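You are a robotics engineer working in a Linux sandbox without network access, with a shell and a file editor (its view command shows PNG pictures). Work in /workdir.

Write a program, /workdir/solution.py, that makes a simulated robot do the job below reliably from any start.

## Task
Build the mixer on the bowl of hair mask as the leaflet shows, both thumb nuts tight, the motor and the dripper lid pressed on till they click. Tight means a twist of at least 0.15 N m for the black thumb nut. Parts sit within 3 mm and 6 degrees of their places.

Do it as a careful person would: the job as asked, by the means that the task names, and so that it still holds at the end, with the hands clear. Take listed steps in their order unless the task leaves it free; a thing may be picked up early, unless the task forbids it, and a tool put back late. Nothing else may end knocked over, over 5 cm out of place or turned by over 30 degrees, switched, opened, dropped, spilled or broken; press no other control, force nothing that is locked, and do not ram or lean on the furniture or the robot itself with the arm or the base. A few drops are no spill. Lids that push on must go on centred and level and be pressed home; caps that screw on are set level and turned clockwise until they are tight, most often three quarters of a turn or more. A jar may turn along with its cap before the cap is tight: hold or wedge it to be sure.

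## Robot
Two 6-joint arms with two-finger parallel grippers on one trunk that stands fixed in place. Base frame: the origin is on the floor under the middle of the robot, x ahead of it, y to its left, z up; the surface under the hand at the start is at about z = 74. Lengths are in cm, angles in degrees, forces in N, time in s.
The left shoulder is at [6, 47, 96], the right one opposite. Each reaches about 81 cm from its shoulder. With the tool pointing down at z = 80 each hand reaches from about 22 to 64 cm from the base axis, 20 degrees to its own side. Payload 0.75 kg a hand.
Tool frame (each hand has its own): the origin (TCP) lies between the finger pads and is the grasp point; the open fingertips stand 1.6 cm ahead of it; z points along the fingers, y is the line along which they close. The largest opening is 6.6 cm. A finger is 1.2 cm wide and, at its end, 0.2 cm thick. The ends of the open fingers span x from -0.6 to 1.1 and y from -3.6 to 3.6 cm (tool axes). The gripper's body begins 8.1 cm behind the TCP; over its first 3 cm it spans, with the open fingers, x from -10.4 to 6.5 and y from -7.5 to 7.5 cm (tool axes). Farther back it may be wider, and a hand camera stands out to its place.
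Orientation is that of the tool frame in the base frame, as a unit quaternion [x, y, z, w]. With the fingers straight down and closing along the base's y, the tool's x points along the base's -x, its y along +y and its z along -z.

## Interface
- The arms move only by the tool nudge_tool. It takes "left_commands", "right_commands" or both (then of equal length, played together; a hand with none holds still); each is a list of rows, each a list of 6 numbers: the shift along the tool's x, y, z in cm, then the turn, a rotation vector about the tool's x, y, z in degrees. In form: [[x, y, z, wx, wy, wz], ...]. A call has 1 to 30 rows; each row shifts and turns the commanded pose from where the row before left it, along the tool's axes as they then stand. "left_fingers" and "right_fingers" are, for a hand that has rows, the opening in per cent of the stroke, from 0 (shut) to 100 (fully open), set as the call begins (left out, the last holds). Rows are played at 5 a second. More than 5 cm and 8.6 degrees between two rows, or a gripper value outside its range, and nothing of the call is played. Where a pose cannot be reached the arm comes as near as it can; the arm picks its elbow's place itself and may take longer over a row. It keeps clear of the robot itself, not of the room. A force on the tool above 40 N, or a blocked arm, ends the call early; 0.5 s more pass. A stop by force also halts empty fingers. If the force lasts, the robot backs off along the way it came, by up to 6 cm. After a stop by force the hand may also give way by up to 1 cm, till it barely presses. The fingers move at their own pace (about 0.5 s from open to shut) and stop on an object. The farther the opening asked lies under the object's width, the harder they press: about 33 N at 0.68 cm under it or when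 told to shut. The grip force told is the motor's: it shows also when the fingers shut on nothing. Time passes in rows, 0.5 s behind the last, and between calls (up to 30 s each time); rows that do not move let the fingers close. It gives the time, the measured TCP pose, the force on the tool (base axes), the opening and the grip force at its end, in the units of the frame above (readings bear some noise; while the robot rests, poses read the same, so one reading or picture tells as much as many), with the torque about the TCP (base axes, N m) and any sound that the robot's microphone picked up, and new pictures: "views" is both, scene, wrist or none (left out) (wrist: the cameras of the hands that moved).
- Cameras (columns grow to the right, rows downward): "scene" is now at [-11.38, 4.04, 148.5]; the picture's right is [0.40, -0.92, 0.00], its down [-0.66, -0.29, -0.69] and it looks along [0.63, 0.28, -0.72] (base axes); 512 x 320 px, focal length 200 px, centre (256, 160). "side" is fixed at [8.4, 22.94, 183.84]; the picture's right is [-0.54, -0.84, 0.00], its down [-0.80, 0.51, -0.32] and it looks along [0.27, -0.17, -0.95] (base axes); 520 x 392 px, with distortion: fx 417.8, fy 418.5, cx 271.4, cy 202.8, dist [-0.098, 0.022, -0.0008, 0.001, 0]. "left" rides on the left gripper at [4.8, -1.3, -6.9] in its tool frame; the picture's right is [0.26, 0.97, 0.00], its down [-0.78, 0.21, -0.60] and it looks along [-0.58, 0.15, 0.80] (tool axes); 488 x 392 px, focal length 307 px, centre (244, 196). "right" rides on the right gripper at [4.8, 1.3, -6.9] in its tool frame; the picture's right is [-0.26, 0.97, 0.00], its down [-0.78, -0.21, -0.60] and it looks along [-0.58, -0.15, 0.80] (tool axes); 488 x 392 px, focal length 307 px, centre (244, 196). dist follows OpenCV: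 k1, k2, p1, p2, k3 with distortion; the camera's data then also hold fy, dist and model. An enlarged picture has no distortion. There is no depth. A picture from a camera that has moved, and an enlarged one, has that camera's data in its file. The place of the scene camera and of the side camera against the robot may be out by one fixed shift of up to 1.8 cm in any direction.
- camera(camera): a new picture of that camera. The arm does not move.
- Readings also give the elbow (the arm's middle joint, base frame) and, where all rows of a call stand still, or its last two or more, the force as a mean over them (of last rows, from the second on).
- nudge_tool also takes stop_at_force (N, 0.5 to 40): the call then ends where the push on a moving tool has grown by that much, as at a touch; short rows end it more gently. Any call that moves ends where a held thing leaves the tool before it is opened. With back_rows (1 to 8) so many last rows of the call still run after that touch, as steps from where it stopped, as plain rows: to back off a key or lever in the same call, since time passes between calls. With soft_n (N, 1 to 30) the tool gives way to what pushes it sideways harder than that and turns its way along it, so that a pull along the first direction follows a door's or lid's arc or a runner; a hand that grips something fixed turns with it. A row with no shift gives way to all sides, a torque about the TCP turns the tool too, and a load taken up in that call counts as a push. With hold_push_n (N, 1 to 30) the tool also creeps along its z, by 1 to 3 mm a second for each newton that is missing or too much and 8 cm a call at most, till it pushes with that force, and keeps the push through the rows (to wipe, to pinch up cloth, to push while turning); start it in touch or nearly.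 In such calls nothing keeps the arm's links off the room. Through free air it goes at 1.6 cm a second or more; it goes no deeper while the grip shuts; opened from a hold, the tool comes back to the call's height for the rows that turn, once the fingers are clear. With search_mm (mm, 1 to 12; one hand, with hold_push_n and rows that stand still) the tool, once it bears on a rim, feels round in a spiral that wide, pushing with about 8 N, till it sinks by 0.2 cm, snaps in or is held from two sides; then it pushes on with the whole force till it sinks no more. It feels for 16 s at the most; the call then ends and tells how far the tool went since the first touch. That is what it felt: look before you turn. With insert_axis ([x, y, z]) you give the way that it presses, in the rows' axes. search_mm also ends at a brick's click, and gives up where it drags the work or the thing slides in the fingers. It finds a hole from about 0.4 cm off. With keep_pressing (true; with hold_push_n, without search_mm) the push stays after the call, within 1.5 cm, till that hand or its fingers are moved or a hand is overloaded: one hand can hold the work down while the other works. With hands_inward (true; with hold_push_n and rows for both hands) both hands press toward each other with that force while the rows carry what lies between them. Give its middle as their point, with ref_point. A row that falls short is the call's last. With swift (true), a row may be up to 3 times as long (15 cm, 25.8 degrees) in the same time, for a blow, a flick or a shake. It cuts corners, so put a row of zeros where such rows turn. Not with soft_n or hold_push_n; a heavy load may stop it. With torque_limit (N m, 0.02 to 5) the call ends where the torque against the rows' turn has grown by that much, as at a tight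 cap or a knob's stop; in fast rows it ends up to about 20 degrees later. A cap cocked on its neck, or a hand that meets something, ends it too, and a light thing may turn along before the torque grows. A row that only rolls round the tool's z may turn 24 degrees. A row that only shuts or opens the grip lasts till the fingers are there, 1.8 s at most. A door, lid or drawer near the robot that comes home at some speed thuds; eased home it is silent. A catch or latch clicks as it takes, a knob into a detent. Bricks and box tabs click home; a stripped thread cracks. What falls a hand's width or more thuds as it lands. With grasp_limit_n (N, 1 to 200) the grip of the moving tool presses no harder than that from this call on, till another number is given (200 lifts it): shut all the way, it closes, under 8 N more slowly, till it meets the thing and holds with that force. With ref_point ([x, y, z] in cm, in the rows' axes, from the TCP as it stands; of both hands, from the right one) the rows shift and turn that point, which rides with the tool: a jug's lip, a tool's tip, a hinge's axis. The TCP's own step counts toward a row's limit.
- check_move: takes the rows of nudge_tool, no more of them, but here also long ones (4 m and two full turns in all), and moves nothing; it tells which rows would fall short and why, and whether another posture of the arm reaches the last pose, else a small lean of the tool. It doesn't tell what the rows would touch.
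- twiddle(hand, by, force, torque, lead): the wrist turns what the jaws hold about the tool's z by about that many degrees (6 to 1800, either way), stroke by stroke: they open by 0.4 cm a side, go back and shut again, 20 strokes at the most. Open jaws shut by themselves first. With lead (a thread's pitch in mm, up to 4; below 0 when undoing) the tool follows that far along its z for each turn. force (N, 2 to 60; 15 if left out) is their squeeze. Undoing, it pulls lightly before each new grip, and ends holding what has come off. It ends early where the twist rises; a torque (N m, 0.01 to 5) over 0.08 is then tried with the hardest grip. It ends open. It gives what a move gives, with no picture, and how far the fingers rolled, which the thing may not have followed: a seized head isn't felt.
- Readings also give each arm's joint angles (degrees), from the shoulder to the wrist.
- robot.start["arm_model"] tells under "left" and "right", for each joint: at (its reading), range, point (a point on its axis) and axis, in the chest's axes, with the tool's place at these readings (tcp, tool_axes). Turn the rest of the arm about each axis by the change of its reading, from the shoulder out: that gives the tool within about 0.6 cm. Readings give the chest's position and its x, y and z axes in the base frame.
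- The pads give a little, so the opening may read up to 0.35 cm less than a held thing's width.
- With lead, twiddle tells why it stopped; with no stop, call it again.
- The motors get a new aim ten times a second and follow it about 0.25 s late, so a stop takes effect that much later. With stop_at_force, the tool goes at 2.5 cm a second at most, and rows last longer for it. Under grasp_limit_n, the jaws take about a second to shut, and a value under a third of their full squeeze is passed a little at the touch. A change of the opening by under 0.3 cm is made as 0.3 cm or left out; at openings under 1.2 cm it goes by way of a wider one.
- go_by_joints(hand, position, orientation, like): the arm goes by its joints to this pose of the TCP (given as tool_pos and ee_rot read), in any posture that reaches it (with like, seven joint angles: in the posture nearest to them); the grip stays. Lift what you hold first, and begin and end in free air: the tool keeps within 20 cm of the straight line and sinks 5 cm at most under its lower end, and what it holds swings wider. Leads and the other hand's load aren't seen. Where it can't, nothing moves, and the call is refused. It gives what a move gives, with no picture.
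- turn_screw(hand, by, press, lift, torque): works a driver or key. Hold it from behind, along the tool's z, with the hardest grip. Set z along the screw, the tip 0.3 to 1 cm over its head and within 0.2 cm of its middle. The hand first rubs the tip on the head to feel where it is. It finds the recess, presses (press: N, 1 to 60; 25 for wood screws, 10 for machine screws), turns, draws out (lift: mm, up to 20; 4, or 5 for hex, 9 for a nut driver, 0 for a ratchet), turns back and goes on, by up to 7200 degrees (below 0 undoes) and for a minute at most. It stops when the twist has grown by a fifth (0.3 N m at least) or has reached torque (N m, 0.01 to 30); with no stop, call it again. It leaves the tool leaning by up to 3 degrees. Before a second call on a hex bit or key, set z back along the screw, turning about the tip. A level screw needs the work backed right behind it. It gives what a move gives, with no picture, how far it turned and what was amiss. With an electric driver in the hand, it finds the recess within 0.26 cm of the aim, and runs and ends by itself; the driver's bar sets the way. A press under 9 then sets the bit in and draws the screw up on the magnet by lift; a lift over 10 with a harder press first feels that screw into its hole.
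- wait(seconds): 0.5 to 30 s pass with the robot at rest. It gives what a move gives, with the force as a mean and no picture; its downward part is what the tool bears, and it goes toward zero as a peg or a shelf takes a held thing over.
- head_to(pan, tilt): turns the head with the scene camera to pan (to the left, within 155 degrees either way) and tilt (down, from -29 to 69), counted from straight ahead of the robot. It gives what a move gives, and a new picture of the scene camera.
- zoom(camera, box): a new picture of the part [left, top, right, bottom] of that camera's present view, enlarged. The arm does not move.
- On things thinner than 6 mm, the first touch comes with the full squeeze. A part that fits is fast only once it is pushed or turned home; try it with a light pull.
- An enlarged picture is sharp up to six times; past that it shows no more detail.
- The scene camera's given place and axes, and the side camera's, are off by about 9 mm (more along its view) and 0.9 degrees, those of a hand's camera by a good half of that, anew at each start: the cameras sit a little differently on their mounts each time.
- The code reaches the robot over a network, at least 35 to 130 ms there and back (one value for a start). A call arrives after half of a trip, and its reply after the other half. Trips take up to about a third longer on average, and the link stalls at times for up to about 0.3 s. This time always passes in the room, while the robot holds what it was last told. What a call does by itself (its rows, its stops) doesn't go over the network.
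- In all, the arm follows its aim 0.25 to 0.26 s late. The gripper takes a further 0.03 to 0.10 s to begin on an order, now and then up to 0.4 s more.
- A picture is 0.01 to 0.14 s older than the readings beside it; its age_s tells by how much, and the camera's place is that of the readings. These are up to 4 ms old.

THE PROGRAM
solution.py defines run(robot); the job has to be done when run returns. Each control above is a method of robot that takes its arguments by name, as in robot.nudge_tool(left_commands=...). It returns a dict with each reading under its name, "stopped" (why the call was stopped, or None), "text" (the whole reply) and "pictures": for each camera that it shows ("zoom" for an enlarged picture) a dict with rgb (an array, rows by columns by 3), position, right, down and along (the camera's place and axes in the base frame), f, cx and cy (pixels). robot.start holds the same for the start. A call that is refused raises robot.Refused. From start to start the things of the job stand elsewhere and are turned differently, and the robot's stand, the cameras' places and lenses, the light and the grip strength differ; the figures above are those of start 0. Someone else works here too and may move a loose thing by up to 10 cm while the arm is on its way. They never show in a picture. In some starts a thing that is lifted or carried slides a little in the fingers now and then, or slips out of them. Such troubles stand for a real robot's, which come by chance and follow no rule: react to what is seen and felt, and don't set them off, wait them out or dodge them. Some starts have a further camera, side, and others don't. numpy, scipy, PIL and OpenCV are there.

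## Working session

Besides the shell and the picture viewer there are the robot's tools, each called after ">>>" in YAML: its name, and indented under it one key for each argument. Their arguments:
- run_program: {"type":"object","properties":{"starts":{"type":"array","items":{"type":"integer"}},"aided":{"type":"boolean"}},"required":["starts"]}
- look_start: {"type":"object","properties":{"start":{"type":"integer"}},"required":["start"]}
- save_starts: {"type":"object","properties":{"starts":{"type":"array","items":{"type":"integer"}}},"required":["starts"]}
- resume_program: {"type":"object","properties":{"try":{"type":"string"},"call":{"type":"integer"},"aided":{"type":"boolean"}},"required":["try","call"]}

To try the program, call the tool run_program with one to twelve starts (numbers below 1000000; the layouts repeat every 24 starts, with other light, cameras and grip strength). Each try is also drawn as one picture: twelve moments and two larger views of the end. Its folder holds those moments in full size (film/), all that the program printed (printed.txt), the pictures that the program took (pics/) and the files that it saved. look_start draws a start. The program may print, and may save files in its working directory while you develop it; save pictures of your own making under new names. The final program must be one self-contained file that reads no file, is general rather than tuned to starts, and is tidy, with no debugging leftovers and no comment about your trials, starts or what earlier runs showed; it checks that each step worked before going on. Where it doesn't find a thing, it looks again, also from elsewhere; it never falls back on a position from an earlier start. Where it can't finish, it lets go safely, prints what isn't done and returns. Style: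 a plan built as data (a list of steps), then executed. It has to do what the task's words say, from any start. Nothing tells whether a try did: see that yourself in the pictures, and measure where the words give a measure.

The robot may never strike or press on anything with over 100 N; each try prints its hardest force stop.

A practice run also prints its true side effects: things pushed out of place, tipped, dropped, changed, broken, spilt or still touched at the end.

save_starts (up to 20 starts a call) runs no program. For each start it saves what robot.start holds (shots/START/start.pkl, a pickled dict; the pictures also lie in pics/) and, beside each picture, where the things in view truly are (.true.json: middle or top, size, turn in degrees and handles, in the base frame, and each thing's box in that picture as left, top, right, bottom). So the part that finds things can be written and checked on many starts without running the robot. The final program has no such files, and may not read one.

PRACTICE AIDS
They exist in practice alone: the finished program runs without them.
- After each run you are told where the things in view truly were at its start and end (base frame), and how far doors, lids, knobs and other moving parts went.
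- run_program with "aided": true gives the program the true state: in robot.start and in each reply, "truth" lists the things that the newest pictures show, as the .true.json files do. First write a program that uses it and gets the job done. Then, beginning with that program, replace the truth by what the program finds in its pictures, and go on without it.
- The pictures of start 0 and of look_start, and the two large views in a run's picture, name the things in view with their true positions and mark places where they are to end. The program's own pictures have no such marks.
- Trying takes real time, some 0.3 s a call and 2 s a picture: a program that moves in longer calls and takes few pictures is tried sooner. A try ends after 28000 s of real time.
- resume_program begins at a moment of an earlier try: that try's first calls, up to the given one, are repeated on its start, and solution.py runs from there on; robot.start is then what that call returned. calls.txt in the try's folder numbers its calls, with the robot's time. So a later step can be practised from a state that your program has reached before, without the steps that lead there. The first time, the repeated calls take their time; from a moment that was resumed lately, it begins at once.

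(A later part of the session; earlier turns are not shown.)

```bash
cd /workdir; cat src/f_arm.py src/g_grips.py src/h_spot.py
```

```text
# ---------------------------------------------------------------- an arm

LOWEST = np.array([-100.0, -60.0, 20.0, -168.0, 12.0, -168.0])
HIGHEST = np.array([150.0, 68.0, 150.0, 168.0, 123.0, 168.0])
FRICTION = np.array([0.17, 0.58, 0.35, 0.15, 0.22, 0.18])   # degrees by which each joint trails its aim
STIFFNESS = np.array([43.0, 265.0, 227.0, 10.4, 37.0, 10.4])   # N m to the radian
FLANGE = shift(20) @ turn(1, 90)
UPPER_ARM = np.hypot(6, 30)
REACH = 58.0   # from the shoulder to the wrist, with the elbow not quite straight
STILL = [0.0] * 6


def linkage(mirror, joints):
    """Frames of the six joints and of the tool, for one posture or a stack of them."""
    q = np.moveaxis(joints, -1, 0)
    waist = shift(6, -47 * mirror, 96) @ turn(2, mirror * q[0])
    shoulder = waist @ turn(1, q[1])
    elbow = shoulder @ shift(6, 0, 30) @ turn(1, q[2] - 90)
    forearm = elbow @ shift(30) @ turn(0, mirror * q[3])
    wrist = forearm @ turn(1, q[4])
    roll = wrist @ turn(0, mirror * q[5])
    return waist, shoulder, elbow, forearm, wrist, roll, roll @ FLANGE


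def postures(mirror, tools):
    """Joint angles that give the tool frames. Where a frame is too far, the elbow comes out straight."""
    x, y, z = np.moveaxis(tools[..., :3, 3] - 20 * tools[..., :3, 2] - (6, -47 * mirror, 96), -1, 0)
    heading, span = np.degrees(np.arctan2(y, x)), np.sqrt(x * x + y * y + z * z)
    lift = np.degrees(np.arccos(np.clip((UPPER_ARM ** 2 + span ** 2 - 900) / (2 * UPPER_ARM * span), -1, 1)))
    fold = np.degrees(np.arccos(np.clip((UPPER_ARM ** 2 + 900 - span ** 2) / (60 * UPPER_ARM), -1, 1)))
    kink = np.degrees(np.arctan2(6, 30))
    shoulder, elbow = np.degrees(np.arctan2(np.hypot(x, y), z)) - lift - kink, 180 - fold + kink
    rest = turn(1, 90 - shoulder - elbow) @ turn(2, -heading) @ tools @ turn(1, -90)
    forearm, roll = np.arctan2(rest[..., 1, 0], -rest[..., 2, 0]), np.arctan2(rest[..., 0, 1], rest[..., 0, 2])
    wrist = np.arccos(np.clip(rest[..., 0, 0], -1, 1))
    return np.stack([mirror * heading, shoulder, elbow, *np.degrees([mirror * forearm, wrist, mirror * roll])], -1)


def strain(joints):
    """How awkward each posture is; infinite beyond the joints' ranges or with the wrist at the trunk."""
    waist, shoulder, elbow = np.radians(np.moveaxis(joints[..., :3], -1, 0))
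    wrist_x = 6 + np.cos(waist) * (6 * np.cos(shoulder) + 30 * np.sin(shoulder) + 30 * np.sin(shoulder + elbow))
    room = np.minimum(joints - LOWEST, HIGHEST - joints) / (20, 10, 25, 25, 22, 25)
    room = np.concatenate([room, (wrist_x[..., None] - 22.5) / 5], -1)
    cost = 2 * (np.maximum(1 - room, 0) ** 2).sum(-1) + (joints[..., 3] / 120) ** 2 + (joints[..., 5] / 400) ** 2
    return np.where(room.min(-1) > 0, cost, np.inf)


def camera_frame(picture):
    u, _, v = np.linalg.svd(np.array([picture["right"], picture["down"], picture["along"]], float).T)
    return make_frame(u @ v, picture["position"])


class Arm(Node):
    """An arm as the node of its true tool frame: its six unknowns are the errors of its joints' readings."""

    def __init__(self, robot, belief, side):
        self.robot, self.side, self.mirror = robot, side, 1 if side == "right" else -1
        self.belief, self.slot, self.errors = belief, belief.enrol(self), np.zeros(6)
        belief.reset(self, np.diag([1.0, 1.2, 1.2, 2.5, 2.0, 3.0]) ** 2)
        self.foot = shift(6, -47 * self.mirror, 96)
        self.parent = Node(belief, None, self.foot, doubt(0.2, 0.2))
        self.note(robot.start)
        self.aim, self.droop, self.load = self.joints.copy(), np.array([0.05, -0.35, -0.1, 0.0, 0.0, 0.1]), None
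        self.adrift, self.heard, self.mate = True, "", None
        self.lens = inverse(linkage(self.mirror, self.joints)[-1]) @ camera_frame(robot.start["pictures"][side])
        self.camera = Node(belief, self, self.lens, doubt(0.4, 0.45))

    # where it is

    def note(self, reply):
        tool = make_frame(Rotation.from_quat(reply[self.side + "_ee_rot"]).as_matrix(), reply[self.side + "_tool_pos"])
        self.joints, self.gap = postures(self.mirror, tool), float(reply[self.side + "_finger_gap"])
        self.reply = reply

    def note_picture(self, picture):
        self.joints = postures(self.mirror, camera_frame(picture) @ inverse(self.lens))

    def correct(self, change):
        self.errors = self.errors + change

    def links(self, joints):
        stand = self.parent.local @ inverse(self.foot)
        return [stand @ frame for frame in linkage(self.mirror, joints + self.errors)]

    def tool_at(self, joints):
        return self.links(joints)[-1]

    def solve(self, tools):
        return postures(self.mirror, self.foot @ inverse(self.parent.local) @ tools) - self.errors

    @property
    def frame(self):
        return self.tool_at(self.joints)

    @property
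    def body(self):
        return hand_shape(round(self.gap, 1)), self.frame

    def own_motion(self, pivot):
        links = np.array(self.links(self.joints)[:6])
        axes = links[np.arange(6), :3, [2, 1, 1, 0, 1, 0]] * np.where([1, 0, 0, 1, 0, 1], self.mirror, 1)[:, None]
        return np.vstack([np.radians(cross(axes, pivot - links[:, :3, 3])).T, axes.T])

    def limb_balls(self, joints):
        """Balls along the upper arm and the forearm."""
        _, shoulder, elbow, wrist = (frame[..., None, :3, 3] for frame in self.links(joints)[:4])
        share = np.linspace(0, 1, 7)[:, None]
        middles = np.concatenate([shoulder + share * (elbow - shoulder), elbow + share * (wrist - elbow)], -2)
        return np.concatenate([middles, np.full(middles.shape[:-1] + (1,), 4.5)], -1)

    def raised(self, joints, height):
        """The posture with the tool so much higher, drawn in as far as the reach asks."""
        tool = shift(z=height) @ self.tool_at(joints)
        wrist = carry(tool, (0, 0, -20)) - self.foot[:3, 3]
        spare = np.sqrt(max(REACH ** 2 - wrist[2] ** 2, 1)) / length(wrist[:2])
        return self.solve(shift(*wrist[:2] * min(spare - 1, 0)) @ tool) if height else joints

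    # how it moves

    def call(self, control, **arguments):
        reply = getattr(self.robot, control)(**arguments)
        self.heard += "".join(line for line in reply["text"].splitlines() if line.startswith("heard"))
        self.note(reply)
        self.mate.note(reply)
        return reply

    def rows(self, aims, pace):
        """Rows that lead the commanded pose through the aims, joint by joint in step."""
        corners = np.vstack([self.aim, aims])
        fine = np.vstack([np.linspace(a, b, 20, endpoint=False) for a, b in zip(corners, corners[1:])] + [corners[-1]])
        tools = linkage(self.mirror, fine)[-1]
        steps = inverse(tools[:-1]) @ tools[1:]
        effort = np.maximum.reduce([np.linalg.norm(steps[:, :3, 3], axis=1) / 3.5, np.linalg.norm(vector_of(steps[:, :3, :3]), axis=1) / 6.5,
                                    np.abs(np.diff(fine, axis=0)).max(1) / 12]) / pace
        done = np.r_[0, np.cumsum(effort + 1e-9)]
        share = np.linspace(0, 1, int(np.ceil(1.25 * done[-1])) + 1)[1:]
        marks = (share - 0.25 * np.sin(2 * np.pi * share) / (2 * np.pi)) * done[-1]
        stops = np.array([np.interp(marks, done, column) for column in fine.T]).T
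        tools = linkage(self.mirror, np.vstack([self.aim, stops]))[-1]
        steps = inverse(tools[:-1]) @ tools[1:]
        return np.c_[steps[:, :3, 3], vector_of(steps[:, :3, :3])].tolist()

    def play(self, rows, gap=None, **options):
        """Sends rows. Returns why they were cut short, if they were."""
        if gap is not None:
            options[self.side + "_fingers"] = float(np.clip(100 * gap / STROKE, 0, 100))
        for first in range(0, len(rows), 30):
            self.call("nudge_tool", **{self.side + "_commands": rows[first:first + 30]}, **options)
            if self.reply["stopped"]:
                return self.reply["stopped"]
        return None

    def send(self, aims, pace=1.0, rest=0, **options):
        stopped = self.play(self.rows(aims, pace) + [STILL] * rest, **options)
        self.aim = self.joints if stopped else np.array(aims[-1])
        self.adrift = self.adrift or bool(stopped)
        return stopped

    def follow(self, path, pace=1.0, rest=1, free=True, **options):
        """Goes through postures, with each joint's aim set ahead by its friction. In free air it learns the droop."""
        start = at = self.joints
        aims, way = [self.aim], np.zeros(6)
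        for joints in path:
            moving = np.abs(joints - at) > 0.04
            way = np.where(moving, np.sign(joints - at), way)
            if len(aims) == 1:
                aims.append(np.where(moving, at + self.droop + 0.8 * way * FRICTION, self.aim))
            aims.append(np.where(moving, joints + self.droop + way * FRICTION, aims[-1]))
            at = np.where(moving, joints, at)
        stopped = self.send(aims[1:], pace, rest, **options)
        if not stopped and np.abs(at - self.joints).max() > 8:
            self.adrift, stopped = True, "fell short"
        if free and not stopped:
            miss = np.clip(at - self.joints, -0.6, 0.6)
            self.droop += np.where(np.abs(self.joints - start) > 0.1, 0.5, 0.25) * np.abs(way) * miss
        return stopped

    def line(self, goal, step=1.0):
        """Postures along the straight way from where the tool is to a goal frame."""
        start = self.frame
        way = difference(goal, start)
        count = int(max(length(way[:3]) / step, length(way[3:]) / 5)) + 1
        return self.solve(np.array([nudged(start, way * k / count) for k in range(1, count + 1)]))

    def glide(self, goal, pace=0.5, **options):
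        return self.follow(self.line(goal), pace, **options)

    def settle(self, goal, point=(0, 0, 0), within=0.05, tries=3):
        """Corrects the pose until a point of the tool is over its place. Returns how far off it stays."""
        for _ in range(tries):
            miss = difference(goal, self.frame, point)
            if length(miss[:2]) < within and abs(miss[2]) < 3 * within and length(miss[3:]) < 16 * within:
                break
            self.glide(goal)
        return length(difference(goal, self.frame, point)[:3])

    def press(self, goal, way, force, point=(0, 0, 0), **options):
        """Aims at a goal, and so far beyond it that a blocked tool pushes along way with the force (N)."""
        joints = self.solve(goal)
        direction = np.sign(self.solve(shift(*way) @ goal) - joints)
        torque = np.degrees(self.own_motion(carry(self.frame, point))[:3].T) @ way * force / 100
        ahead = np.where(np.abs(self.solve(shift(*way) @ goal) - joints) > 0.1, direction * FRICTION, 0)
        return self.send([joints + self.droop + ahead + np.degrees(torque / STIFFNESS)], 0.25, 1, **options)

    def roll(self, degrees, step=24.0, rest=0, **options):
        """Turns the hand about its own axis, clockwise for positive degrees."""
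        count = int(np.ceil(abs(degrees) / step))
        stopped = self.play([STILL] * ("gap" in options) + [[0, 0, 0, 0, 0, degrees / count]] * count + [STILL] * rest, **options)
        self.aim = self.joints if stopped else self.aim + np.r_[0, 0, 0, 0, 0, self.mirror * degrees]
        self.adrift = self.adrift or bool(stopped)
        return stopped

    @property
    def rolled(self):
        return self.mirror * self.joints[5]

    def relax(self):
        return self.send([self.joints + self.droop], 0.5)

    def anchor(self):
        """After a stop the commanded pose is not known exactly: sets it anew. For free air only."""
        if self.adrift:
            tool = linkage(self.mirror, self.joints)[-1]
            self.aim, self.adrift = self.joints, False
            with suppress(self.robot.Refused):
                self.call("go_by_joints", hand=self.side, position=tool[:3, 3].tolist(), like=np.insert(self.joints, 2, 0).tolist(),
                          orientation=Rotation.from_matrix(tool[:3, :3]).as_quat().tolist())

    @property
    def push(self):
        """The upward force on the tool."""
        return self.reply[self.side + "_force"][2]

    @property
    def twist(self):
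        """The torque against a clockwise turn of a hand that points down."""
        return self.reply[self.side + "_ft_torque"][2]

    def fingers(self, gap, **options):
        return self.play([STILL] * 3, gap, **options)


# ---------------------------------------------------------------- ways to hold a part

SPINS = turn(2, np.arange(0, 360, 15))
LEEWAY = 0.5   # between each open finger and the part


def spread_balls(frames, balls):
    """The balls as each of the frames carries them."""
    middles = balls[:, :3] @ np.swapaxes(frames[..., :3, :3], -1, -2) + frames[..., None, :3, 3]
    return np.concatenate([middles, np.broadcast_to(balls[:, 3:], middles.shape[:-1] + (1,))], -1)


def lowest(balls):
    return (balls[..., 2] - balls[..., 3]).min(-1)


@cache
def filling_of(kind):
    """Balls that fill a part, for keeping it clear of things while it is carried."""
    shape, size = kind.shape, max(kind.shape.radius / 6, 0.5)
    grid = np.array(list(product(*[fill(c - h, c + h, 0.7 * size) for c, h in zip(shape.centre, shape.half)])))
    inside = grid[shape.distance(grid) < 0.5 * size]
    return np.c_[inside, np.full(len(inside), 0.7 * size)]


def room_for(balls, bodies, limit=1.0):
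    """For each set of balls, its least distance from the bodies, up to a limit."""
    flat = balls.reshape(-1, 4)
    gap = np.full(len(flat), limit)
    if len(flat):
        low, high = flat[:, :3].min(0) - 6, flat[:, :3].max(0) + 6
        for shape, frame in bodies:
            centre = carry(frame, shape.centre)
            if (centre + shape.radius > low).all() and (centre - shape.radius < high).all():
                local = carry(inverse(frame), flat[:, :3])
                near = (np.abs(local - shape.centre) - shape.half).max(1) < flat[:, 3] + limit
                if near.any():
                    gap[near] = np.minimum(gap[near], shape.distance(local[near]) - flat[near, 3])
    return gap.reshape(balls.shape[:-1]).min(-1)


def opening(width):
    return round(min(width + 2 * LEEWAY, STROKE), 1)


def bite(holds, handle, low, high):
    """How long a piece of a band lies between the pads."""
    x, _, z, _ = np.moveaxis(spread_balls(holds, np.array([(*handle, height, 0) for height in np.linspace(low, high, 60)])), -1, 0)
    back = TIP - z
    return (high - low) * np.mean((back > 0.05) & (back < 1.8) & (x > -0.12 - 0.36 * back) & (x < 0.8 + 0.2 * back), -1)


@dataclass
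class Grips:
    """All ways to hold a kind of part: holds[k, s] is the part's frame in the tool's, for grip k at spin s."""

    holds: np.ndarray
    width: np.ndarray
    cost: np.ndarray


def holds_on(kind, band, pitch, spin):
    """A few good holds on one band of a part at one pitch, each with the length that it grasps."""
    radius, low, high = band
    long = high - low > 2.5
    heights = np.linspace(low + 0.8, high - 0.8, 3) if long else np.linspace(low + 0.2, high - 0.2, 5)
    across = 0.0 if kind is NUT and pitch == 0 else 0.3
    holds = np.array([shift(across, 0, depth) @ turn(1, 180 + pitch) @ spin @ shift(-kind.handle[0], -kind.handle[1], -height)
                      for height in heights for depth in ((0.7,) if long or kind.keyed else (0.7, 0.9, 1.1, 1.3))])
    grasped, body = bite(holds, kind.handle, low, high), [(kind.shape, shift())]
    shut = spread_balls(inverse(holds), hand_balls(round(2 * radius + 0.4, 1)))
    wide = spread_balls(inverse(holds)[:, None] @ [shift(), shift(z=-1.5)], hand_balls(opening(2 * radius)))
    good = (grasped > 0.42) & (room_for(shut, body) > 0.15) & (room_for(wide, body).min(1) > 0.15)
    holds, grasped = holds[good], grasped[good]
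    if long or not good.any():
        return zip(holds, grasped)
    tips = (inverse(holds) @ (0.35, 0, TIP, 1))[:, 2]
    shallow = tips * np.cos(np.radians(pitch))
    best = [(grasped + 0.01 * shallow).argmax(), (np.minimum(grasped, 0.6) + 0.1 * shallow).argmax(), tips.argmax(), tips.argmin()]
    best = list(set(best[:1 if kind.keyed else 4 if 45 < abs(pitch) < 135 else 2] + [shallow.argmax()] * (not kind.keyed)))
    return zip(holds[best], grasped[best])


@cache
def grips_of(kind):
    found = []
    pitches, spins = (range(-60, 61, 15), SPINS) if kind.keyed else (range(-165, 181, 15), SPINS[:1])
    for band, pitch, spin in product(kind.bands, pitches, spins):
        for hold, grasped in holds_on(kind, band, pitch, spin):
            lever = carry(hold, kind.shape.centre) - PAD
            cost = 1.0 / grasped + kind.heft * length(lever) + 0.15 * abs(lever[0]) * kind.keyed
            found.append(([hold] if kind.keyed else hold @ SPINS, 2 * band[0], cost))
    return Grips(*map(np.array, zip(*found)))


def room_to_pass(grips, hold, width, stride):
    """For each grip and every so many of its spins, how well a second hand clears the one that has the part."""
    tools = hold @ inverse(grips.holds[:, ::stride])
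    room, hand = np.zeros(tools.shape[:2]), [(hand_shape(round(width + LEEWAY, 1)), shift())]
    for other in np.unique(grips.width):
        facing = (tools[..., 2, 2] < 0.05) & (grips.width == other)[:, None]
        room[facing] = room_for(spread_balls(tools[facing], hand_balls(round(other + LEEWAY, 1))), hand, 0.8)
    return room


def pinch_cost(room, least=0.1):
    return np.where(room > least, 0.3 / np.maximum(room, least), np.inf)


@cache
def passes_of(kind):
    """The cost of passing a part from each grip to each other grip."""
    grips = grips_of(kind)
    if kind.keyed:
        return np.full((len(grips.width),) * 2, np.inf)
    return np.array([pinch_cost(room_to_pass(grips, holds[0], width, 6).max(1), 0.2) for holds, width in zip(grips.holds, grips.width)])


# ---------------------------------------------------------------- making out parts in a picture


@dataclass
class Sighting:
    kind: Kind
    frame: np.ndarray
    score: float


@cache
def resting_frames(kind):
    """For each tilt at which a part may lie, its frames at all turns, with its middle over the origin."""
    shape, found = kind.shape, []
    for tilt in kind.rests:
        upright = tilt % 180 == 0
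        whole = kind.period if upright else 360
        count = max(int(whole / np.clip(40 / max(shape.half[:2 if upright else 3]), 5, 30)), 1)
        frame = turn(1, tilt) @ turn(2, 0 if upright else kind.period / 2)
        frame = shift(*-carry(frame, shape.centre)[:2], -carry(frame, shape.hull)[:, 2].min()) @ frame
        found.append(turn(2, (np.arange(count) / count - 0.5) * whole) @ frame)
    return found


def rating(edges, tints):
    return (edges + 0.15) * np.sqrt(np.clip(tints, 0, 0.6))


def hunches(view, kind, rests, place, radius):
    """Rough matches of a part that lies in one of some ways within a radius of a place on the bench."""
    shape, scale = kind.shape, view.scale(place)
    stride = 2 if shape.radius * scale < 70 else 4 if shape.radius * scale < 180 else 8
    span, frames = int(radius * scale / stride) + 1, shift(*place) @ rests
    if not view.holds(view.project(place), -stride * span / 2) or view.tint_votes(shape, frames[0], span, stride).max() < 0.16:
        return
    blend = np.mean if kind is BEATER else np.min
    votes = np.array([rating(blend(view.edge_votes(shape, frame, span, stride), 0), view.tint_votes(shape, frame, span, stride))
                      for frame in frames])
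    for _ in range(4):
        k, row, column = cheapest(-votes)
        centre = carry(frames[k], shape.centre)
        moved = view.on_level(view.project(centre) + stride * (np.array([column, row]) - span), centre[2])
        yield Sighting(kind, shift(*moved - centre) @ frames[k], float(votes.max()))
        if kind in BOARDS:
            votes[np.abs(wrap(np.arange(len(votes)) - k, len(votes))) < 3] = 0
        else:
            apart = int(0.6 * shape.half[0] * scale / stride) + 2
            votes[:, max(row - apart, 0):row + apart, max(column - apart, 0):column + apart] = 0


def sharpened(view, kind, frame):
    """Fits a rough match closely, and rates it by its edges and its colours. Most parts stand upright."""
    shape = kind.shape
    size = shape.radius * view.scale(carry(frame, shape.centre))
    firm = firmness((1.0, 1.0, 1.0), (0.5, 0.5, 10) if kind in STEADY else 12)
    fit = fit_edges([view], shape, frame, firm, (26, 18, 12, 8, 4, 2) if size > 100 else (8, 6, 4, 2) if size > 40 else (4, 3, 2))
    edges = (fit.worst + fit.score * fit.seen / (fit.seen + 10)) / 2 + 0.06 * (tilt_of(fit.frame) < 35)
    tints = view.tint_votes(shape, fit.frame, 0, 2)[0, 0]
    return Sighting(kind, fit.frame, float(rating(edges, tints)))


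def is_free(kind, frame, bodies):
    """Whether a part can be at a frame without lying within another part."""
    parts = [body for body in bodies if PLANK not in body[0].solids or kind in BOARDS]
    return np.mean(room_for(spread_balls(frame, filling_of(kind) * (1, 1, 1, 0))[:, None], parts) < 0.3) < 0.35


def sightings(view, kind, places, radius, guesses=(), count=10):
    """Frames at which the picture may show a part, near the places or at the guesses, the likeliest first."""
    screens, view.screens, frames = view.screens, [], list(guesses)
    level = TABLE_Z if kind in STEADY else BOARD_Z
    for rests in resting_frames(kind):
        chosen = []
        rough = [hunch for place in places for hunch in hunches(view, kind, rests, np.r_[place[:2], level], radius)]
        for hunch in sorted(rough, key=lambda hunch: -hunch.score):
            apart = [difference(hunch.frame, other, kind.shape.centre) * (1, 1, 1, 0, 0, 0.02 * kind.shape.radius * kind.keyed)
                     for other in chosen[:count]]
            if len(chosen) < count and all(length(way) > 0.3 * kind.shape.radius for way in apart) and is_free(kind, hunch.frame, screens):
                chosen.append(hunch.frame)
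        frames += chosen
    view.screens = screens
    found = [sharpened(view, kind, frame) for frame in frames]
    return sorted((seen for seen in found if is_free(kind, seen.frame, screens)), key=lambda seen: -seen.score)
```

```bash
cd /workdir; cat src/h_table.py; 
```

```text
# ---------------------------------------------------------------- the bench: what stands where, and looking at it

PICTURE = np.array([488.0, 392.0])
WRIST_FOCUS = 306.6
PARKED = {"left": (-20, -15, 100, 0, 85), "right": (-5, -15, 100, 0, 85)}
SAFE_Z = 87.0   # above all loose parts, wherever they may have got to
STIRS = ((0.05, 1.0), (0.3, 4.0), (1.0, 12.0), (2.2, 28.0))
TABLE = (Shape(box((20, 130), (-120, 130), (60, TABLE_Z))), shift())


class Mishap(Exception):
    """A step went wrong in a way that another try may mend."""


class Lost(Mishap):
    """A thing is not where it was thought to be."""

    def __init__(self, thing):
        super().__init__(f"the {thing.kind.name} is not where it was thought to be")
        self.thing = thing


class Bench:
    def __init__(self, robot):
        self.robot, self.belief = robot, Belief()
        self.left, self.right = self.arms = [Arm(robot, self.belief, side) for side in ("left", "right")]
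        self.left.mate, self.right.mate = self.right, self.left
        picture = robot.head_to(pan=12, tilt=50)["pictures"]["scene"]
        self.head = Node(self.belief, None, camera_frame(picture), doubt((1.3, 1.3, 1.5), 0.9))
        self.things = [Thing(self.belief, kind) for kind in STOCK]
        self.boards, self.bowl = self.all(*BOARDS), self.all(BOWL)[0]
        self.fitted, self.done = {"bowl": self.bowl}, set()

    def all(self, *kinds):
        return [thing for thing in self.things if thing.kind in kinds]

    def bodies(self, *without):
        """Everything that a hand must keep clear of, but for what the hands carry."""
        return [t.body for t in self.things if t not in without and t.parent not in self.arms] + [TABLE]

    def screens(self, thing):
        return [arm.body for arm in self.arms] + [t.screen for t in self.things if t is not thing and not t.missing]

    def over_board(self, points):
        """How far within a board's edge each point lies; negative beside the boards."""
        inside = [PLANK.hull.max(0)[:2] - np.abs(carry(inverse(board.frame), points)[:, :2]) for board in self.boards]
        return np.max(np.min(inside, -1), 0)

    # looking

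    def overview(self):
        """One large picture of the bench, pieced together from enlarged ones of the scene camera."""
        wide = View(self.robot.camera(camera="scene")["pictures"]["scene"], self.head.frame)
        corners = np.clip(wide.project(list(product((23, 78), (-44, 74), (TABLE_Z, 84)))), 0, wide.size)
        tile = np.array([16, 10]) * round(wide.f / 36)
        counts = np.minimum(np.ceil(np.ptp(corners, axis=0) / tile).astype(int), wide.size // tile)
        first = np.clip((corners.min(0) + corners.max(0) - counts * tile) / 2, 0, wide.size - counts * tile).astype(int)

        def enlarged(corner):
            picture = self.robot.zoom(camera="scene", box=np.r_[corner, corner + tile].tolist())["pictures"]["zoom"]
            rgb, (x, y) = np.asarray(picture["rgb"]), corner
            wanted, given = (cv2.GaussianBlur(part.astype(np.float32) + 4, (0, 0), 5) for part in (
                wide.rgb[y:y + tile[1], x:x + tile[0]], cv2.resize(rgb, tile.tolist(), interpolation=cv2.INTER_AREA)))
            return dict(picture, rgb=np.clip(rgb * cv2.resize(wanted / given, rgb.shape[1::-1]), 0, 255).astype(np.uint8))

        tiles = [[enlarged(first + tile * (i, j)) for i in range(counts[0])] for j in range(counts[1])]
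        return View(dict(tiles[0][0], rgb=np.vstack([np.hstack([t["rgb"] for t in row]) for row in tiles])), self.head.frame)

    def snap(self, arm, things=(), most=5.0):
        """A picture from the hand's camera, enlarged so far that the things still fit in."""
        middle, half = PICTURE / 2, PICTURE / 2
        if things:
            pixels = []
            for thing in things:
                local = carry(inverse(arm.camera.frame) @ thing.frame, thing.kind.shape.hull)
                most = min(most, max(thing.kind.finest * local[:, 2].mean() / WRIST_FOCUS, 1))
                unsure = self.unsureness(arm, thing, thing.centre)[1]
                margin = 6 + 2.5 * np.sqrt(np.trace(unsure[:3, :3]) / 2) * WRIST_FOCUS / max(local[:, 2].min(), 4)
                flat = local[:, :2] / np.maximum(local[:, 2:], 1) * WRIST_FOCUS + PICTURE / 2
                pixels += [flat.min(0) - margin, flat.max(0) + margin]
            low, high = np.clip([np.min(pixels, 0), np.max(pixels, 0)], 0, PICTURE)
            half = PICTURE / 2 * np.clip(((high - low) / PICTURE).max(), 1 / most, 1)
            middle = np.clip((low + high) / 2, half, PICTURE - half)
        picture = self.robot.zoom(camera=arm.side, box=np.r_[middle - half, middle + half].tolist())["pictures"]["zoom"]
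        arm.note_picture(picture)
        return View(picture, arm.camera.frame)

    def unsureness(self, arm, node, pivot, across=np.inf):
        """How a node moves against the hand's camera with the belief's figures, and the covariance of that.

        The fewer pixels the node spans, the less its size in the picture tells about its distance."""
        slopes = node.motion(pivot) - arm.camera.motion(pivot)
        ray = pivot - arm.camera.frame[:3, 3]
        jitter = doubt((0.015, 0.015, (0.004 + 1.2 / across) * length(ray)), 0.15, rotation_of(turn_between(UP, ray)))
        return slopes, slopes @ self.belief.cov @ slopes.T + jitter

    def match(self, view, kind, frame, unsure):
        """The best fit of a part's edges within its uncertainty."""
        shape, firm = kind.shape, np.linalg.inv(unsure)
        axis, scale = frame[:3, 2], view.scale(carry(frame, shape.centre))
        sideways = np.sqrt(np.linalg.eigvalsh(view.frame[:3, :2].T @ unsure[:3, :3] @ view.frame[:3, :2])[-1])
        spin = np.sqrt(axis @ unsure[3:, 3:] @ axis)
        lean = np.sqrt(max(np.trace(unsure[3:, 3:]) - spin ** 2, 0) / 2)
        pace = min(kind.period / 3, 40 / shape.half[0]) if kind.period else 360
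        count = int(min(2.5 * spin, kind.period / 2) / pace + 0.4)
        starts = [frame @ turn(2, k * pace) for k in range(-count, count + 1)]
        if lean > 8:
            leans = np.vstack([np.zeros((1, 2))] + [ring(15 * k, 6 * k) for k in range(1, int(lean / 7.5) + 1)])
            starts = [nudged(start, np.r_[0, 0, 0, frame[:3, :2] @ way], carry(frame, shape.centre)) for start in starts for way in leans]
        ray = carry(frame, shape.centre) - view.eye
        deep, swell = np.sqrt(unit(ray) @ unsure[:3, :3] @ unit(ray)), 6 * length(ray) / (shape.radius * scale)
        count = int(min(2.5 * deep / swell, 3))
        starts = [shift(*unit(ray) * k * max(swell, 0.8 * deep)) @ start for start in starts for k in range(-count, count + 1)]
        if 2.5 * sideways * scale > 8 or len(starts) > 5:
            stride = 2 if sideways * scale < 30 else 4
            starts = [found for _, found in sorted((view.slide(shape, start, 3 * sideways * scale, stride) for start in starts),
                                                   key=lambda slid: -slid[0])[:3]] + [frame]
        loose = scale * (min(sideways, 0.1) + np.radians(min(lean, 6)) * shape.radius + 0.01 * np.sqrt(np.trace(unsure[:3, :3])) * shape.radius)
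        reaches = (20, 14, 8, 5, 3, 2) if loose > 10 else (12, 8, 4, 2) if loose > 4 else (7, 4, 2)
        fits = [fit_edges([view], shape, start, firm, reaches, frame) for start in starts]
        away = [difference(fit.frame, frame, shape.centre) for fit in fits]
        return max(zip(fits, away), key=lambda pair: pair[0].score - 0.004 * pair[1] @ firm @ pair[1])[0]

    def measure(self, arm, view, thing, least=0.33):
        """Finds a thing in a picture and takes that into the belief.

        Gives the score of the match, 0 if the thing isn't there, and None where too little of it can be seen."""
        view.frame, view.screens = arm.camera.frame, self.screens(thing)
        scale = view.scale(thing.centre)
        slopes, unsure = self.unsureness(arm, thing, thing.centre, 2 * thing.kind.shape.radius * scale)
        if thing.missing or view.outline(*thing.body)[3].sum() < 12 + min(0.6 * scale * np.sqrt(np.trace(unsure[:3, :3])), 30):
            return None
        fit = self.match(view, thing.kind, thing.frame, unsure)
        step = difference(fit.frame, thing.frame, thing.kind.shape.centre)
        surprise = step @ np.linalg.solve(unsure, step)
        if fit.score - 0.003 * max(surprise - 12, 0) < least or surprise > 60:
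            return 0 if fit.seen > 60 else None
        self.belief.absorb(slopes, unsure, step, fit.spread)
        return fit.score - 0.002 * surprise

    def measure_fingers(self, arm, view):
        """The fingers in a picture tell how the camera sits on the hand."""
        shape, view.frame, view.screens = fingertips(round(arm.gap, 2)), arm.camera.frame, []
        slopes, unsure = self.unsureness(arm, arm, carry(arm.frame, shape.centre))
        fit = self.match(view, Kind("fingers", shape), arm.frame, unsure)
        if fit.score > 0.52:
            self.belief.absorb(slopes, unsure, difference(fit.frame, arm.frame, shape.centre), fit.spread)

    def find(self, arm, view, thing):
        """Measures a thing that may have moved, a little or else a good deal. The farther, the better it has to match."""
        thing.stir(*STIRS[0])
        outcomes = [(0, self.belief.state())]
        for level, stir in enumerate(STIRS):
            with self.belief.trial():
                if level:
                    thing.stir(*stir)
                score = self.measure(arm, view, thing, 0.21 + 0.055 * level)
                if score is None and len(outcomes) == 1:
                    return None
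                if score:
                    outcomes.append((score - 0.055 * level, self.belief.state()))
            if score and score > 0.42:
                break
        score, state = max(outcomes, key=lambda outcome: outcome[0])
        self.belief.go_back(state)
        return score

    def look(self, arm, thing, kin=(), most=5.0):
        """Takes a picture of a thing and gives what find gives. Its kin are measured too, and may vouch for it."""
        view = self.snap(arm, [thing], most)
        found = self.find(arm, view, thing)
        vouched = [self.measure(arm, view, other) for other in kin]
        return found or (None if any(vouched) else found)

    # moving about

    def swept(self, arm, postures, gap):
        """For each posture, balls that fill the arm, its hand and its load."""
        balls = hand_balls(round(max(arm.gap, gap or 0), 1))
        if arm.load:
            balls = np.vstack([balls, spread_balls(arm.load.local, filling_of(arm.load.kind))])
        return np.concatenate([spread_balls(arm.tool_at(postures), balls), arm.limb_balls(postures)], -2)

    def clearance(self, arm, postures, gap=None, limit=3.0, without=()):
        """For each posture, how far the arm, its hand and its load stay from everything."""
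        balls = self.swept(arm, postures, gap)
        others = [arm.mate.body] + ([arm.mate.load.body] if arm.mate.load else [])
        limbs = arm.mate.limb_balls(arm.mate.joints)
        large = balls[..., balls.reshape(-1, balls.shape[-2], 4)[0, :, 3] > 2, None, :]
        apart = (np.linalg.norm(large[..., :3] - limbs[:, :3], axis=-1) - large[..., 3] - limbs[:, 3]).min((-1, -2))
        return np.minimum(room_for(balls, self.bodies(*without) + others, limit), apart)

    def route(self, arm, goal, gap=None):
        """Postures to pass on the way to a goal posture, and by how much that way falls short of a safe distance."""
        options = []
        for first, last in sorted(product((0, 6, 12, 20, 28), repeat=2), key=sum):
            corners = np.array([arm.joints, arm.raised(arm.joints, first), arm.raised(goal, last), goal])
            if np.isfinite(strain(corners[1:3][[first > 0, last > 0]])).all():
                counts = [int(np.abs(b - a) @ (0.5, 0.5, 0.4, 0.15, 0.2, 0.08)) + 1 for a, b in zip(corners, corners[1:])]
                way = np.vstack([np.linspace(a, b, n, endpoint=False) for a, b, n in zip(corners, corners[1:], counts)] + [goal])
                room, tips = self.clearance(arm, way, gap), arm.tool_at(way)[:, :3, 3]
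                ends = [room[k] + 0.25 * np.linalg.norm(tips - tips[k], axis=1) - 0.2 for k in (0, -1)]
                low = lowest(self.swept(arm, way, gap))
                floors = [low[k] + np.linalg.norm((tips - tips[k])[:, :2], axis=1) - 4 for k in (0, -1)]
                dip = min(0.1 * (np.minimum(np.minimum(*floors), SAFE_Z - 1) - low).max(), 0.5)
                options.append((max((np.minimum(np.minimum(*ends), 2.5) - room).max(), dip), corners[1:]))
                if options[-1][0] <= 0:
                    break
        short, corners = min(options, key=lambda option: option[0])
        return corners, short

    def travel(self, arm, goal, gap=None, pace=1.2):
        """Takes the arm to a posture by a free way."""
        arm.anchor()
        corners, short = self.route(arm, goal, gap)
        if short > 1.5:
            raise Mishap(f"no free way for the {arm.side} arm")
        if arm.follow(corners, pace, 2, gap=gap):
            raise Mishap(f"the {arm.side} arm was stopped on its way")

    def park(self, arm):
        goal = np.r_[PARKED[arm.side], np.clip(arm.joints[5], -90, 90)]
        if np.abs(arm.joints - goal)[:3].max() > 5:
            self.travel(arm, goal)

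    def vantages(self, arm, point, distance, elevation=90):
        """Postures from which the hand's camera sees a point from about an elevation, the easiest first."""
        tools = np.array([turn(2, heading) @ turn(1, 180 + tilt) @ turn(2, roll - heading) for tilt in (0, 15, 30, 45, 60)
                          for heading in range(0, 360, 45 if tilt else 360) for roll in range(0, 360, 30)])
        sight = carry(arm.lens, distance * unit(np.array([0, -0.25, 1])))
        tools[:, :3, 3] = point - tools[:, :3, :3] @ sight
        back = unit((tools @ arm.lens)[:, :3, 3] - point)
        low = np.maximum(SAFE_Z - lowest(spread_balls(tools, hand_balls(STROKE))), 0)
        tools[:, :3, 3] += back * (low / np.maximum(back[:, 2], 0.3))[:, None]
        postures = arm.solve(tools)
        cost = strain(postures) + low / 20 + np.abs(postures - arm.joints)[:, 3:].max(1) / 400
        cost += (360 / elevation * (np.sin(np.radians(elevation)) - back[:, 2])) ** 2 / 4
        order = np.argsort(cost)[:min(np.isfinite(cost).sum(), 120)]
        return postures[order][self.clearance(arm, postures[order], STROKE, 4.0) > 3.5]

    def tour(self, arm, point, distance, count, elevation=90):
        """Takes the hand's camera to see a point, each time from another side."""
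        options = self.vantages(arm, point, distance, elevation)
        sights = unit((arm.tool_at(options) @ arm.lens)[:, :3, 3] - point)
        cost = np.linspace(0, 90 / elevation, len(options))
        for _ in range(min(count, len(options))):
            best = cost.argmin()
            self.travel(arm, options[best], STROKE)
            yield
            cost += 3 * np.maximum(1 - np.linalg.norm(sights - sights[best], axis=1) / 0.6, 0)
            cost += np.abs(options - options[best]).max(1) / 150

    def inspect(self, arm, thing, views=1):
        """Measures a thing and its neighbours from above, and from other sides if need be."""
        near = [t for t in self.things if t is not thing and t.root is thing.root]
        seen = 0
        for _ in self.tour(arm, thing.centre, 15 + thing.kind.shape.radius, views + 2):
            seen += bool(self.look(arm, thing, near, 4.0 if seen else 2.0))
            if seen == views:
                break
        if not seen:
            raise Lost(thing)
```

```bash
cd /workdir; cat src/h_takestock.py src/i_ways.py
```

```text
# ---------------------------------------------------------------- finding the things

LIKELY = {HOLDER_BOARD: 0.15, PEG_BOARD: 0.15, LEAFLET: 0.15, BOWL: 0.2, ORANGE: 0.25, BLUE: 0.25, PIN: 0.25}
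RIVALS = ((HOLDER_BOARD,), (PEG_BOARD,), (LEAFLET,), (BOWL, LID, COVER, MOTOR, DRIPPER), (ORANGE, BLUE, CAP, NUT, BUSH, PIN), (BEATER,))
LEAFLET_PLACES = list(product((72, 88), (0, 16, 32)))
GAPS = (6.6, 5.0, 3.6, 6.6, 4.3, 5.8, 6.6, 3.0)


def ground(bench, thing, frame, camera):
    """Takes a sighting into the belief: the thing rests on a board or on the table, and flat if it is clear of all edges."""
    kind, eye = thing.kind, camera.frame[:3, 3]

    def lowered(frame, level):
        ray = carry(frame, kind.shape.centre) - eye
        return shift(*ray * (level - carry(frame, kind.shape.hull)[:, 2].min()) / ray[2]) @ frame

    raised = lowered(frame, BOARD_Z)
    inside = bench.over_board(carry(raised, np.vstack([kind.shape.centre, kind.shape.hull])))
    level = BOARD_Z if kind not in STEADY and inside[0] > 0 and (inside.min() > 0 or abs(wrap(tilt_of(frame), 90)) < 8) else TABLE_Z
    if kind in STEADY or (inside.min() > 0.7 or inside.max() < -0.9) and abs(wrap(tilt_of(frame), 180)) < 12:
        frame = nudged(frame, np.r_[0, 0, 0, turn_between(frame[:3, 2], UP * frame[2, 2])], carry(frame, kind.shape.centre))
        height, lean = (0.04, 0.25) if kind.keyed else (0.25, 3.0)
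    else:
        height, lean = 0.4, 3.0 if kind.keyed else 9.0
    spin = 50 if kind is BOWL else 4 if kind.keyed else 30 if tilt_of(frame) < 12 else 9
    thing.put(lowered(frame, level), camera, (0.4, 0.4, height), (lean, lean, spin))


def home_of(bench, thing):
    """Where a thing was last seen, or else the board that its like lie on."""
    return thing.centre if thing.centre[2] > 50 else bench.boards[thing.kind in (BEATER, BUSH, LID)].centre


def look_for(bench, camera, view, things, found):
    """Shares sightings out among missing things, the likeliest first. The rest are kept as leads."""
    def worth(thing, seen):
        centre = carry(seen.frame, thing.kind.shape.centre)
        astray = length((centre - home_of(bench, thing))[:2]) * (thing.kind not in STEADY)
        doubted = sum(length(centre[:2] - place) < 3 for place in thing.false_places)
        return seen.score - 0.25 * np.clip((astray - 22) / 20, 0, 1) - 0.0001 * astray - 0.08 * doubted

    offers = [(worth(thing, seen), thing, seen) for thing in things for seen in found if seen.kind is thing.kind]
    for score, thing, seen in sorted(offers, key=lambda offer: -offer[0]):
        if thing.missing and is_free(thing.kind, seen.frame, bench.screens(thing)):
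            if score > LIKELY.get(thing.kind, 0.3):
                ground(bench, thing, seen.frame, camera)
            elif score > 0.17 and camera is bench.head:
                thing.leads.append(carry(seen.frame, thing.kind.shape.centre))


def review(bench, camera, view):
    """Checks the loose parts that a picture should show, and then looks for all that is missing."""
    view.frame = camera.frame
    for thing in bench.things:
        if thing.parent is None and not thing.missing and thing.kind not in STEADY:
            view.screens = []
            whole = view.outline(*thing.body)[3].sum()
            view.screens = bench.screens(thing)
            if view.holds(view.project(carry(thing.frame, thing.kind.shape.hull))).all() and view.outline(*thing.body)[3].sum() > 0.75 * whole:
                thing.missing = True
                found = sightings(view, thing.kind, [thing.centre], 2.0, [thing.frame], 3)
                look_for(bench, camera, view, [thing], found)
                thing.missing &= all(seen.score < 0.16 for seen in found)
    spacing = 16 if camera is bench.head else 6
    places = [(x, y) for x in range(23 + spacing // 2, 73, spacing) for y in range(-46 + spacing // 2, 82, spacing)]
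    for kinds in RIVALS:
        view.screens, missing, found = bench.screens(None), [thing for thing in bench.all(*kinds) if thing.missing], []
        for kind in dict.fromkeys(thing.kind for thing in missing):
            held = [seen for seen in sightings(view, PIN, [], 0, [bench.boards[0].frame @ PIN_IN_HOLDER] * (kind is PIN)) if seen.score > 0.35]
            found += held or sightings(view, kind, LEAFLET_PLACES if kind is LEAFLET else places, 0.6 * spacing)
        look_for(bench, camera, view, missing, found)


def search(bench, thing):
    """Looks for a missing thing with the hands' cameras: where it seemed to be, then ever farther from its home."""
    home, leads, thing.leads = home_of(bench, thing), thing.leads[:2], []
    points = sorted(product((32, 46, 60), range(-34, 72, 15), (BOARD_Z,)), key=lambda point: length(home - point))
    for point in map(np.array, leads + [home] + points):
        arm = bench.left if point[1] > 5 else bench.right
        if thing.missing and not arm.load:
            bench.park(arm.mate)
            for _ in bench.tour(arm, point, 21, 1):
                review(bench, arm.camera, bench.snap(arm))
    if thing.missing:
        raise Mishap(f"the {thing.kind.name} is not to be found")


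def look_over(bench):
    for arm in bench.arms:
        bench.park(arm)
    review(bench, bench.head, bench.overview())


def calibrate(bench, arm, targets):
    """Looks at large things from postures far apart, and so learns the errors of the arm and its camera."""
    looks, before = [], bench.belief.cov.copy()
    for gap, thing in zip(GAPS, [thing for thing in targets if not thing.missing] * len(GAPS)):
        options = bench.vantages(arm, thing.centre, 15 + 1.2 * thing.kind.shape.radius)
        if len(options):
            apart = [np.linalg.norm((options - joints) * (1, 1, 1, 1, 1, 0.5), axis=1) for joints, *_ in looks]
            bench.travel(arm, options[np.min(apart, 0).argmax() if looks else 0], gap)
            view = bench.snap(arm)
            looks.append((arm.joints, arm.gap, view))

    def take_in(first, least):
        """Goes through the looks from one of them on. Gives how well they agree with each other."""
        agreement = 0.0
        for arm.joints, arm.gap, view in looks[first:] + looks[:first]:
            bench.measure_fingers(arm, view)
            view.frame, view.screens = arm.camera.frame, [arm.body]
            shown = {thing: view.outline(*thing.body)[3].sum() for thing in bench.all(BOWL, LID, COVER, MOTOR, *BOARDS)}
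            for thing in sorted(shown, key=shown.get, reverse=True):
                if shown[thing] > least:
                    agreement += max((bench.measure(arm, view, thing) or 0) - 0.3, 0) * shown[thing]
        return agreement

    def tried(first):
        with bench.belief.trial():
            return take_in(first, 130)

    first = max(range(len(looks)), key=tried, default=0)
    take_in(first, 130)
    bench.belief.cov = before
    take_in(first, 60)
    arm.note(arm.reply)
    bench.park(arm)


def survey(bench, step):
    look_over(bench)
    for thing in bench.all(*STEADY):
        if thing.missing:
            search(bench, thing)
    calibrate(bench, bench.right, bench.all(COVER, MOTOR))
    calibrate(bench, bench.left, bench.all(BOWL, LID))
    for thing in bench.things:
        if thing.missing:
            search(bench, thing)


def identify(bench, arm, thing):
    """Looks closely at a loose part from two sides, to be sure of how it lies."""
    looks, guesses = [], []
    for _ in bench.tour(arm, thing.centre, 15 + thing.kind.shape.radius, 2):
        if not looks:
            review(bench, arm.camera, bench.snap(arm))
        if thing.missing:
            raise Lost(thing)
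        view = bench.snap(arm, [thing], 2.5)
        view.screens = bench.screens(thing)
        looks.append((arm.joints, view))
        for seen in sightings(view, thing.kind, [thing.centre], 1.2, [thing.frame], 2)[:3]:
            if all(length(other[:3, 2] - seen.frame[:3, 2]) > 0.15 for _, other in guesses):
                guesses.append((arm.joints, seen.frame))

    def adopt(guess):
        arm.joints, frame = guess
        ground(bench, thing, frame, arm.camera)
        return [bench.measure(arm, view, thing) or 0 for arm.joints, view in looks]

    def tried(guess):
        with bench.belief.trial():
            return sum(adopt(guess)) + 0.03 * (tilt_of(thing.frame) < 35)

    if not guesses or not any(adopt(max(guesses, key=tried))):
        raise Lost(thing)


# ---------------------------------------------------------------- ways to bring a part to its seat

BACK = 3.5          # how far the open hand stands back from a part before and after it holds it
LIFT = 3.0
PASS_COST = 5.0
STAGE_COST = 6.0


def reach_costs(bench, arm, thing, holds, widths, frame, rise):
    """What it costs to take or leave a part at a frame with each of the holds; infinite where it can't be done."""
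    tools = frame @ inverse(holds)
    postures = arm.solve(np.array([tools, shift(z=rise) @ tools, tools @ shift(z=-BACK)]))
    cost = np.where(np.abs(postures - postures[0]).max((0, -1)) < 40, strain(postures).max(0), np.inf)
    bodies, within = bench.bodies(thing), np.isfinite(cost)
    cost[within] += pinch_cost(room_for(arm.limb_balls(postures[0][within])[:, 7:], bodies, 1.5), 0.5) - 0.2
    for width in np.unique(widths):
        open_hand, places = hand_balls(opening(width)), np.argwhere(np.isfinite(cost) & (widths == width)[:, None])
        for first in range(0, len(places), 150):
            some = tuple(places[first:first + 150].T)
            room = room_for(spread_balls(tools[some], open_hand), bodies)
            for moved in (tools[some] @ shift(z=-BACK / 2), tools[some] @ shift(z=-BACK), shift(z=rise / 2) @ tools[some]):
                free = room > 0.1
                room[free] = np.minimum(room[free], room_for(spread_balls(moved[free], open_hand), bodies))
            cost[some] += pinch_cost(room)
    return cost


def easiest(bench, thing, grips, onward=0.0):
    """The arm, the hold and the width with which a hand gets to a thing most easily."""
    costs = np.array([reach_costs(bench, arm, thing, grips.holds, grips.width, thing.frame, 1.0) for arm in bench.arms])
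    costs += grips.cost[:, None] + onward
    if np.isinf(costs.min()):
        raise Mishap(f"no way to get at the {thing.kind.name}")
    side, grip, spin = cheapest(costs)
    return bench.arms[side], grips.holds[grip, spin], grips.width[grip]


def rough_grips(thing):
    """Grips with level fingers round the middle of a thing, however it lies; they may turn it as they shut."""
    tools = np.array([turn(2, np.arange(0, 360, 15)) @ turn(1, 180 + tilt) for tilt in range(-60, 61, 15)]).reshape(-1, 4, 4)
    tools = np.concatenate([shift(*thing.centre) @ tools @ shift(*-PAD - (0, 0, depth)) for depth in (0, 0.4, 0.7)])
    holds = inverse(tools) @ thing.frame
    widths = np.array([np.ceil(5 * np.ptp(carry(hold, thing.kind.shape.hull)[:, 1])) / 5 for hold in holds])
    room = np.array([room_for(spread_balls(tool, hand_balls(opening(width))), [thing.body]) for tool, width in zip(tools, widths)])
    return Grips(holds[:, None], widths, 2 * widths + holds[:, 2, :] @ np.r_[thing.kind.shape.centre, 1] + pinch_cost(room))


def free_spots(bench, thing, count=4):
    """Level places within both arms' reach where a part can stand upright for a while."""
    shape, spots = thing.kind.shape, []
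    known = np.vstack([carry(frame, body.hull)[:, :2] for body, frame in (t.body for t in bench.boards + [bench.bowl])])
    planes = ConvexHull(known).equations
    foot = np.c_[shape.hull[:, :2] * (1 + 0.6 / shape.half[0]), np.zeros(len(shape.hull))][::1 + len(shape.hull) // 60]
    others = [t.screen for t in bench.things if t is not thing]
    for x, y, yaw in product(np.arange(24, 58, 1.5), np.arange(-20, 21, 1.5), range(0, 360, 45) if thing.kind.keyed else (0,)):
        far = max(length(arm.foot[:2, 3] - (x, y)) for arm in bench.arms)
        frame = shift(x, y) @ turn(2, yaw) @ shift(*-shape.centre[:2])
        rim = carry(frame, foot)
        if far < 68 and (planes @ (x, y, 1)).max() < -0.5 * shape.half[0]:
            on = bench.over_board(rim) > 0
            if on.all() or not on.any():
                frame[2, 3] = BOARD_Z if on.any() else TABLE_Z
                balls = spread_balls(frame, filling_of(thing.kind))
                room = room_for(np.c_[balls[:, :2], np.maximum(balls[:, 2], BOARD_Z + 1.8), balls[:, 3]], others, 4.0)
                if room > 1.0:
                    spots.append((far - 1.5 * room, frame))
    chosen = []
    for _, frame in sorted(spots, key=lambda spot: spot[0]):
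        if all(length(difference(frame, other) * (1, 1, 1, 0, 0, 0.04)) > 4 for other in chosen):
            chosen.append(frame)
    return chosen[:count]


class Ways:
    """For each arm and grip, the cost of the rest of a part's way: straight to its seat, by the other hand, or by a stop on the bench."""

    def __init__(self, bench, thing, step):
        self.bench, self.thing, self.step, self.grips = bench, thing, step, grips_of(thing.kind)
        self.rest = {arm: self.seat_costs(arm, self.grips.holds, self.grips.width).min((0, 2)) for arm in bench.arms}
        self.spots = None

    def costs_at(self, arm, frame, holds=None, lift=LIFT):
        widths = self.grips.width if holds is None else np.array([arm.width])
        return reach_costs(self.bench, arm, self.thing, self.grips.holds if holds is None else holds, widths, frame, lift)

    def seat_costs(self, arm, holds, widths):
        base, slant = self.bench.fitted[self.step.base].frame, np.degrees(np.arccos(np.clip(-holds[:, :1, 2, 2], -1, 1)))
        usable = slant[:, 0] < self.step.slant
        costs = np.full((len(self.step.seats),) + holds.shape[:2], np.inf)
        for cost, seat in zip(costs, self.step.seats):
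            if usable.any():
                cost[usable] = reach_costs(self.bench, arm, self.thing, holds[usable], widths[usable], base @ seat, self.step.entry + 2)
        return costs + 2 * (slant / max(self.step.slant, 30)) ** 2

    def widen(self):
        """Takes in the ways that need more than one grip."""
        if self.spots is None:
            arms, passes = self.bench.arms, passes_of(self.thing.kind)
            frames = free_spots(self.bench, self.thing) if self.thing.kind.stands else []
            stops = [{arm: self.costs_at(arm, frame).min(1) for arm in arms} for frame in frames]
            for _ in range(3):
                onward = [STAGE_COST + min((stop[arm] + self.grips.cost + self.rest[arm]).min() for arm in arms) for stop in stops]
                for arm in arms:
                    passed = PASS_COST + (passes + self.grips.cost + self.rest[arm.mate]).min(1)
                    self.rest[arm] = np.min([self.rest[arm], passed, *[stop[arm] + rest for stop, rest in zip(stops, onward)]], 0)
            self.spots = list(zip(frames, onward))

    def first_grip(self, lift):
        """The arm, the hold and the width with which to take the part from where it is, if there are any."""
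        taking = [self.costs_at(arm, self.thing.frame, lift=lift) + self.grips.cost[:, None] for arm in self.bench.arms]
        for _ in range(2):
            costs = np.array([cost + self.rest[arm][:, None] for cost, arm in zip(taking, self.bench.arms)])
            if costs.min() > PASS_COST + 3:
                self.widen()
        side, grip, spin = cheapest(costs)
        return (self.bench.arms[side], self.grips.holds[grip, spin], self.grips.width[grip]) if np.isfinite(costs.min()) else None

    def next_move(self, arm):
        """What the arm that holds the part does next: ("fit", seat), ("stage", frame) or ("pass", holds and widths)."""
        spins = SPINS[:1] if self.thing.kind.keyed else SPINS
        holds = (self.thing.local @ spins)[None]
        costs = self.seat_costs(arm, holds, np.array([arm.width]))[:, 0]
        seat, spin = cheapest(costs)
        moves = [(costs.min(), "fit", self.step.seats[seat] @ spins[spin].T)]
        if costs.min() > PASS_COST + 3:
            self.widen()
            for frame, onward in self.spots:
                costs = self.costs_at(arm, frame, holds)[0]
                moves.append((costs.min() + onward, "stage", frame @ spins[costs.argmin()].T))
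            if not self.thing.kind.keyed:
                costs = pinch_cost(room_to_pass(self.grips, self.thing.local, arm.width, 2))
                costs += (self.grips.cost + self.rest[arm.mate])[:, None]
                best = [np.unravel_index(k, costs.shape) for k in np.argsort(costs, None)[:8] if np.isfinite(costs.flat[k])]
                moves.append((costs.min() + PASS_COST, "pass", [(self.grips.holds[k, 2 * s], self.grips.width[k]) for k, s in best]))
        cost, *move = min(moves, key=lambda option: option[0])
        if np.isinf(cost):
            raise Mishap(f"no way to bring the {self.thing.kind.name} to its place")
        return move
```

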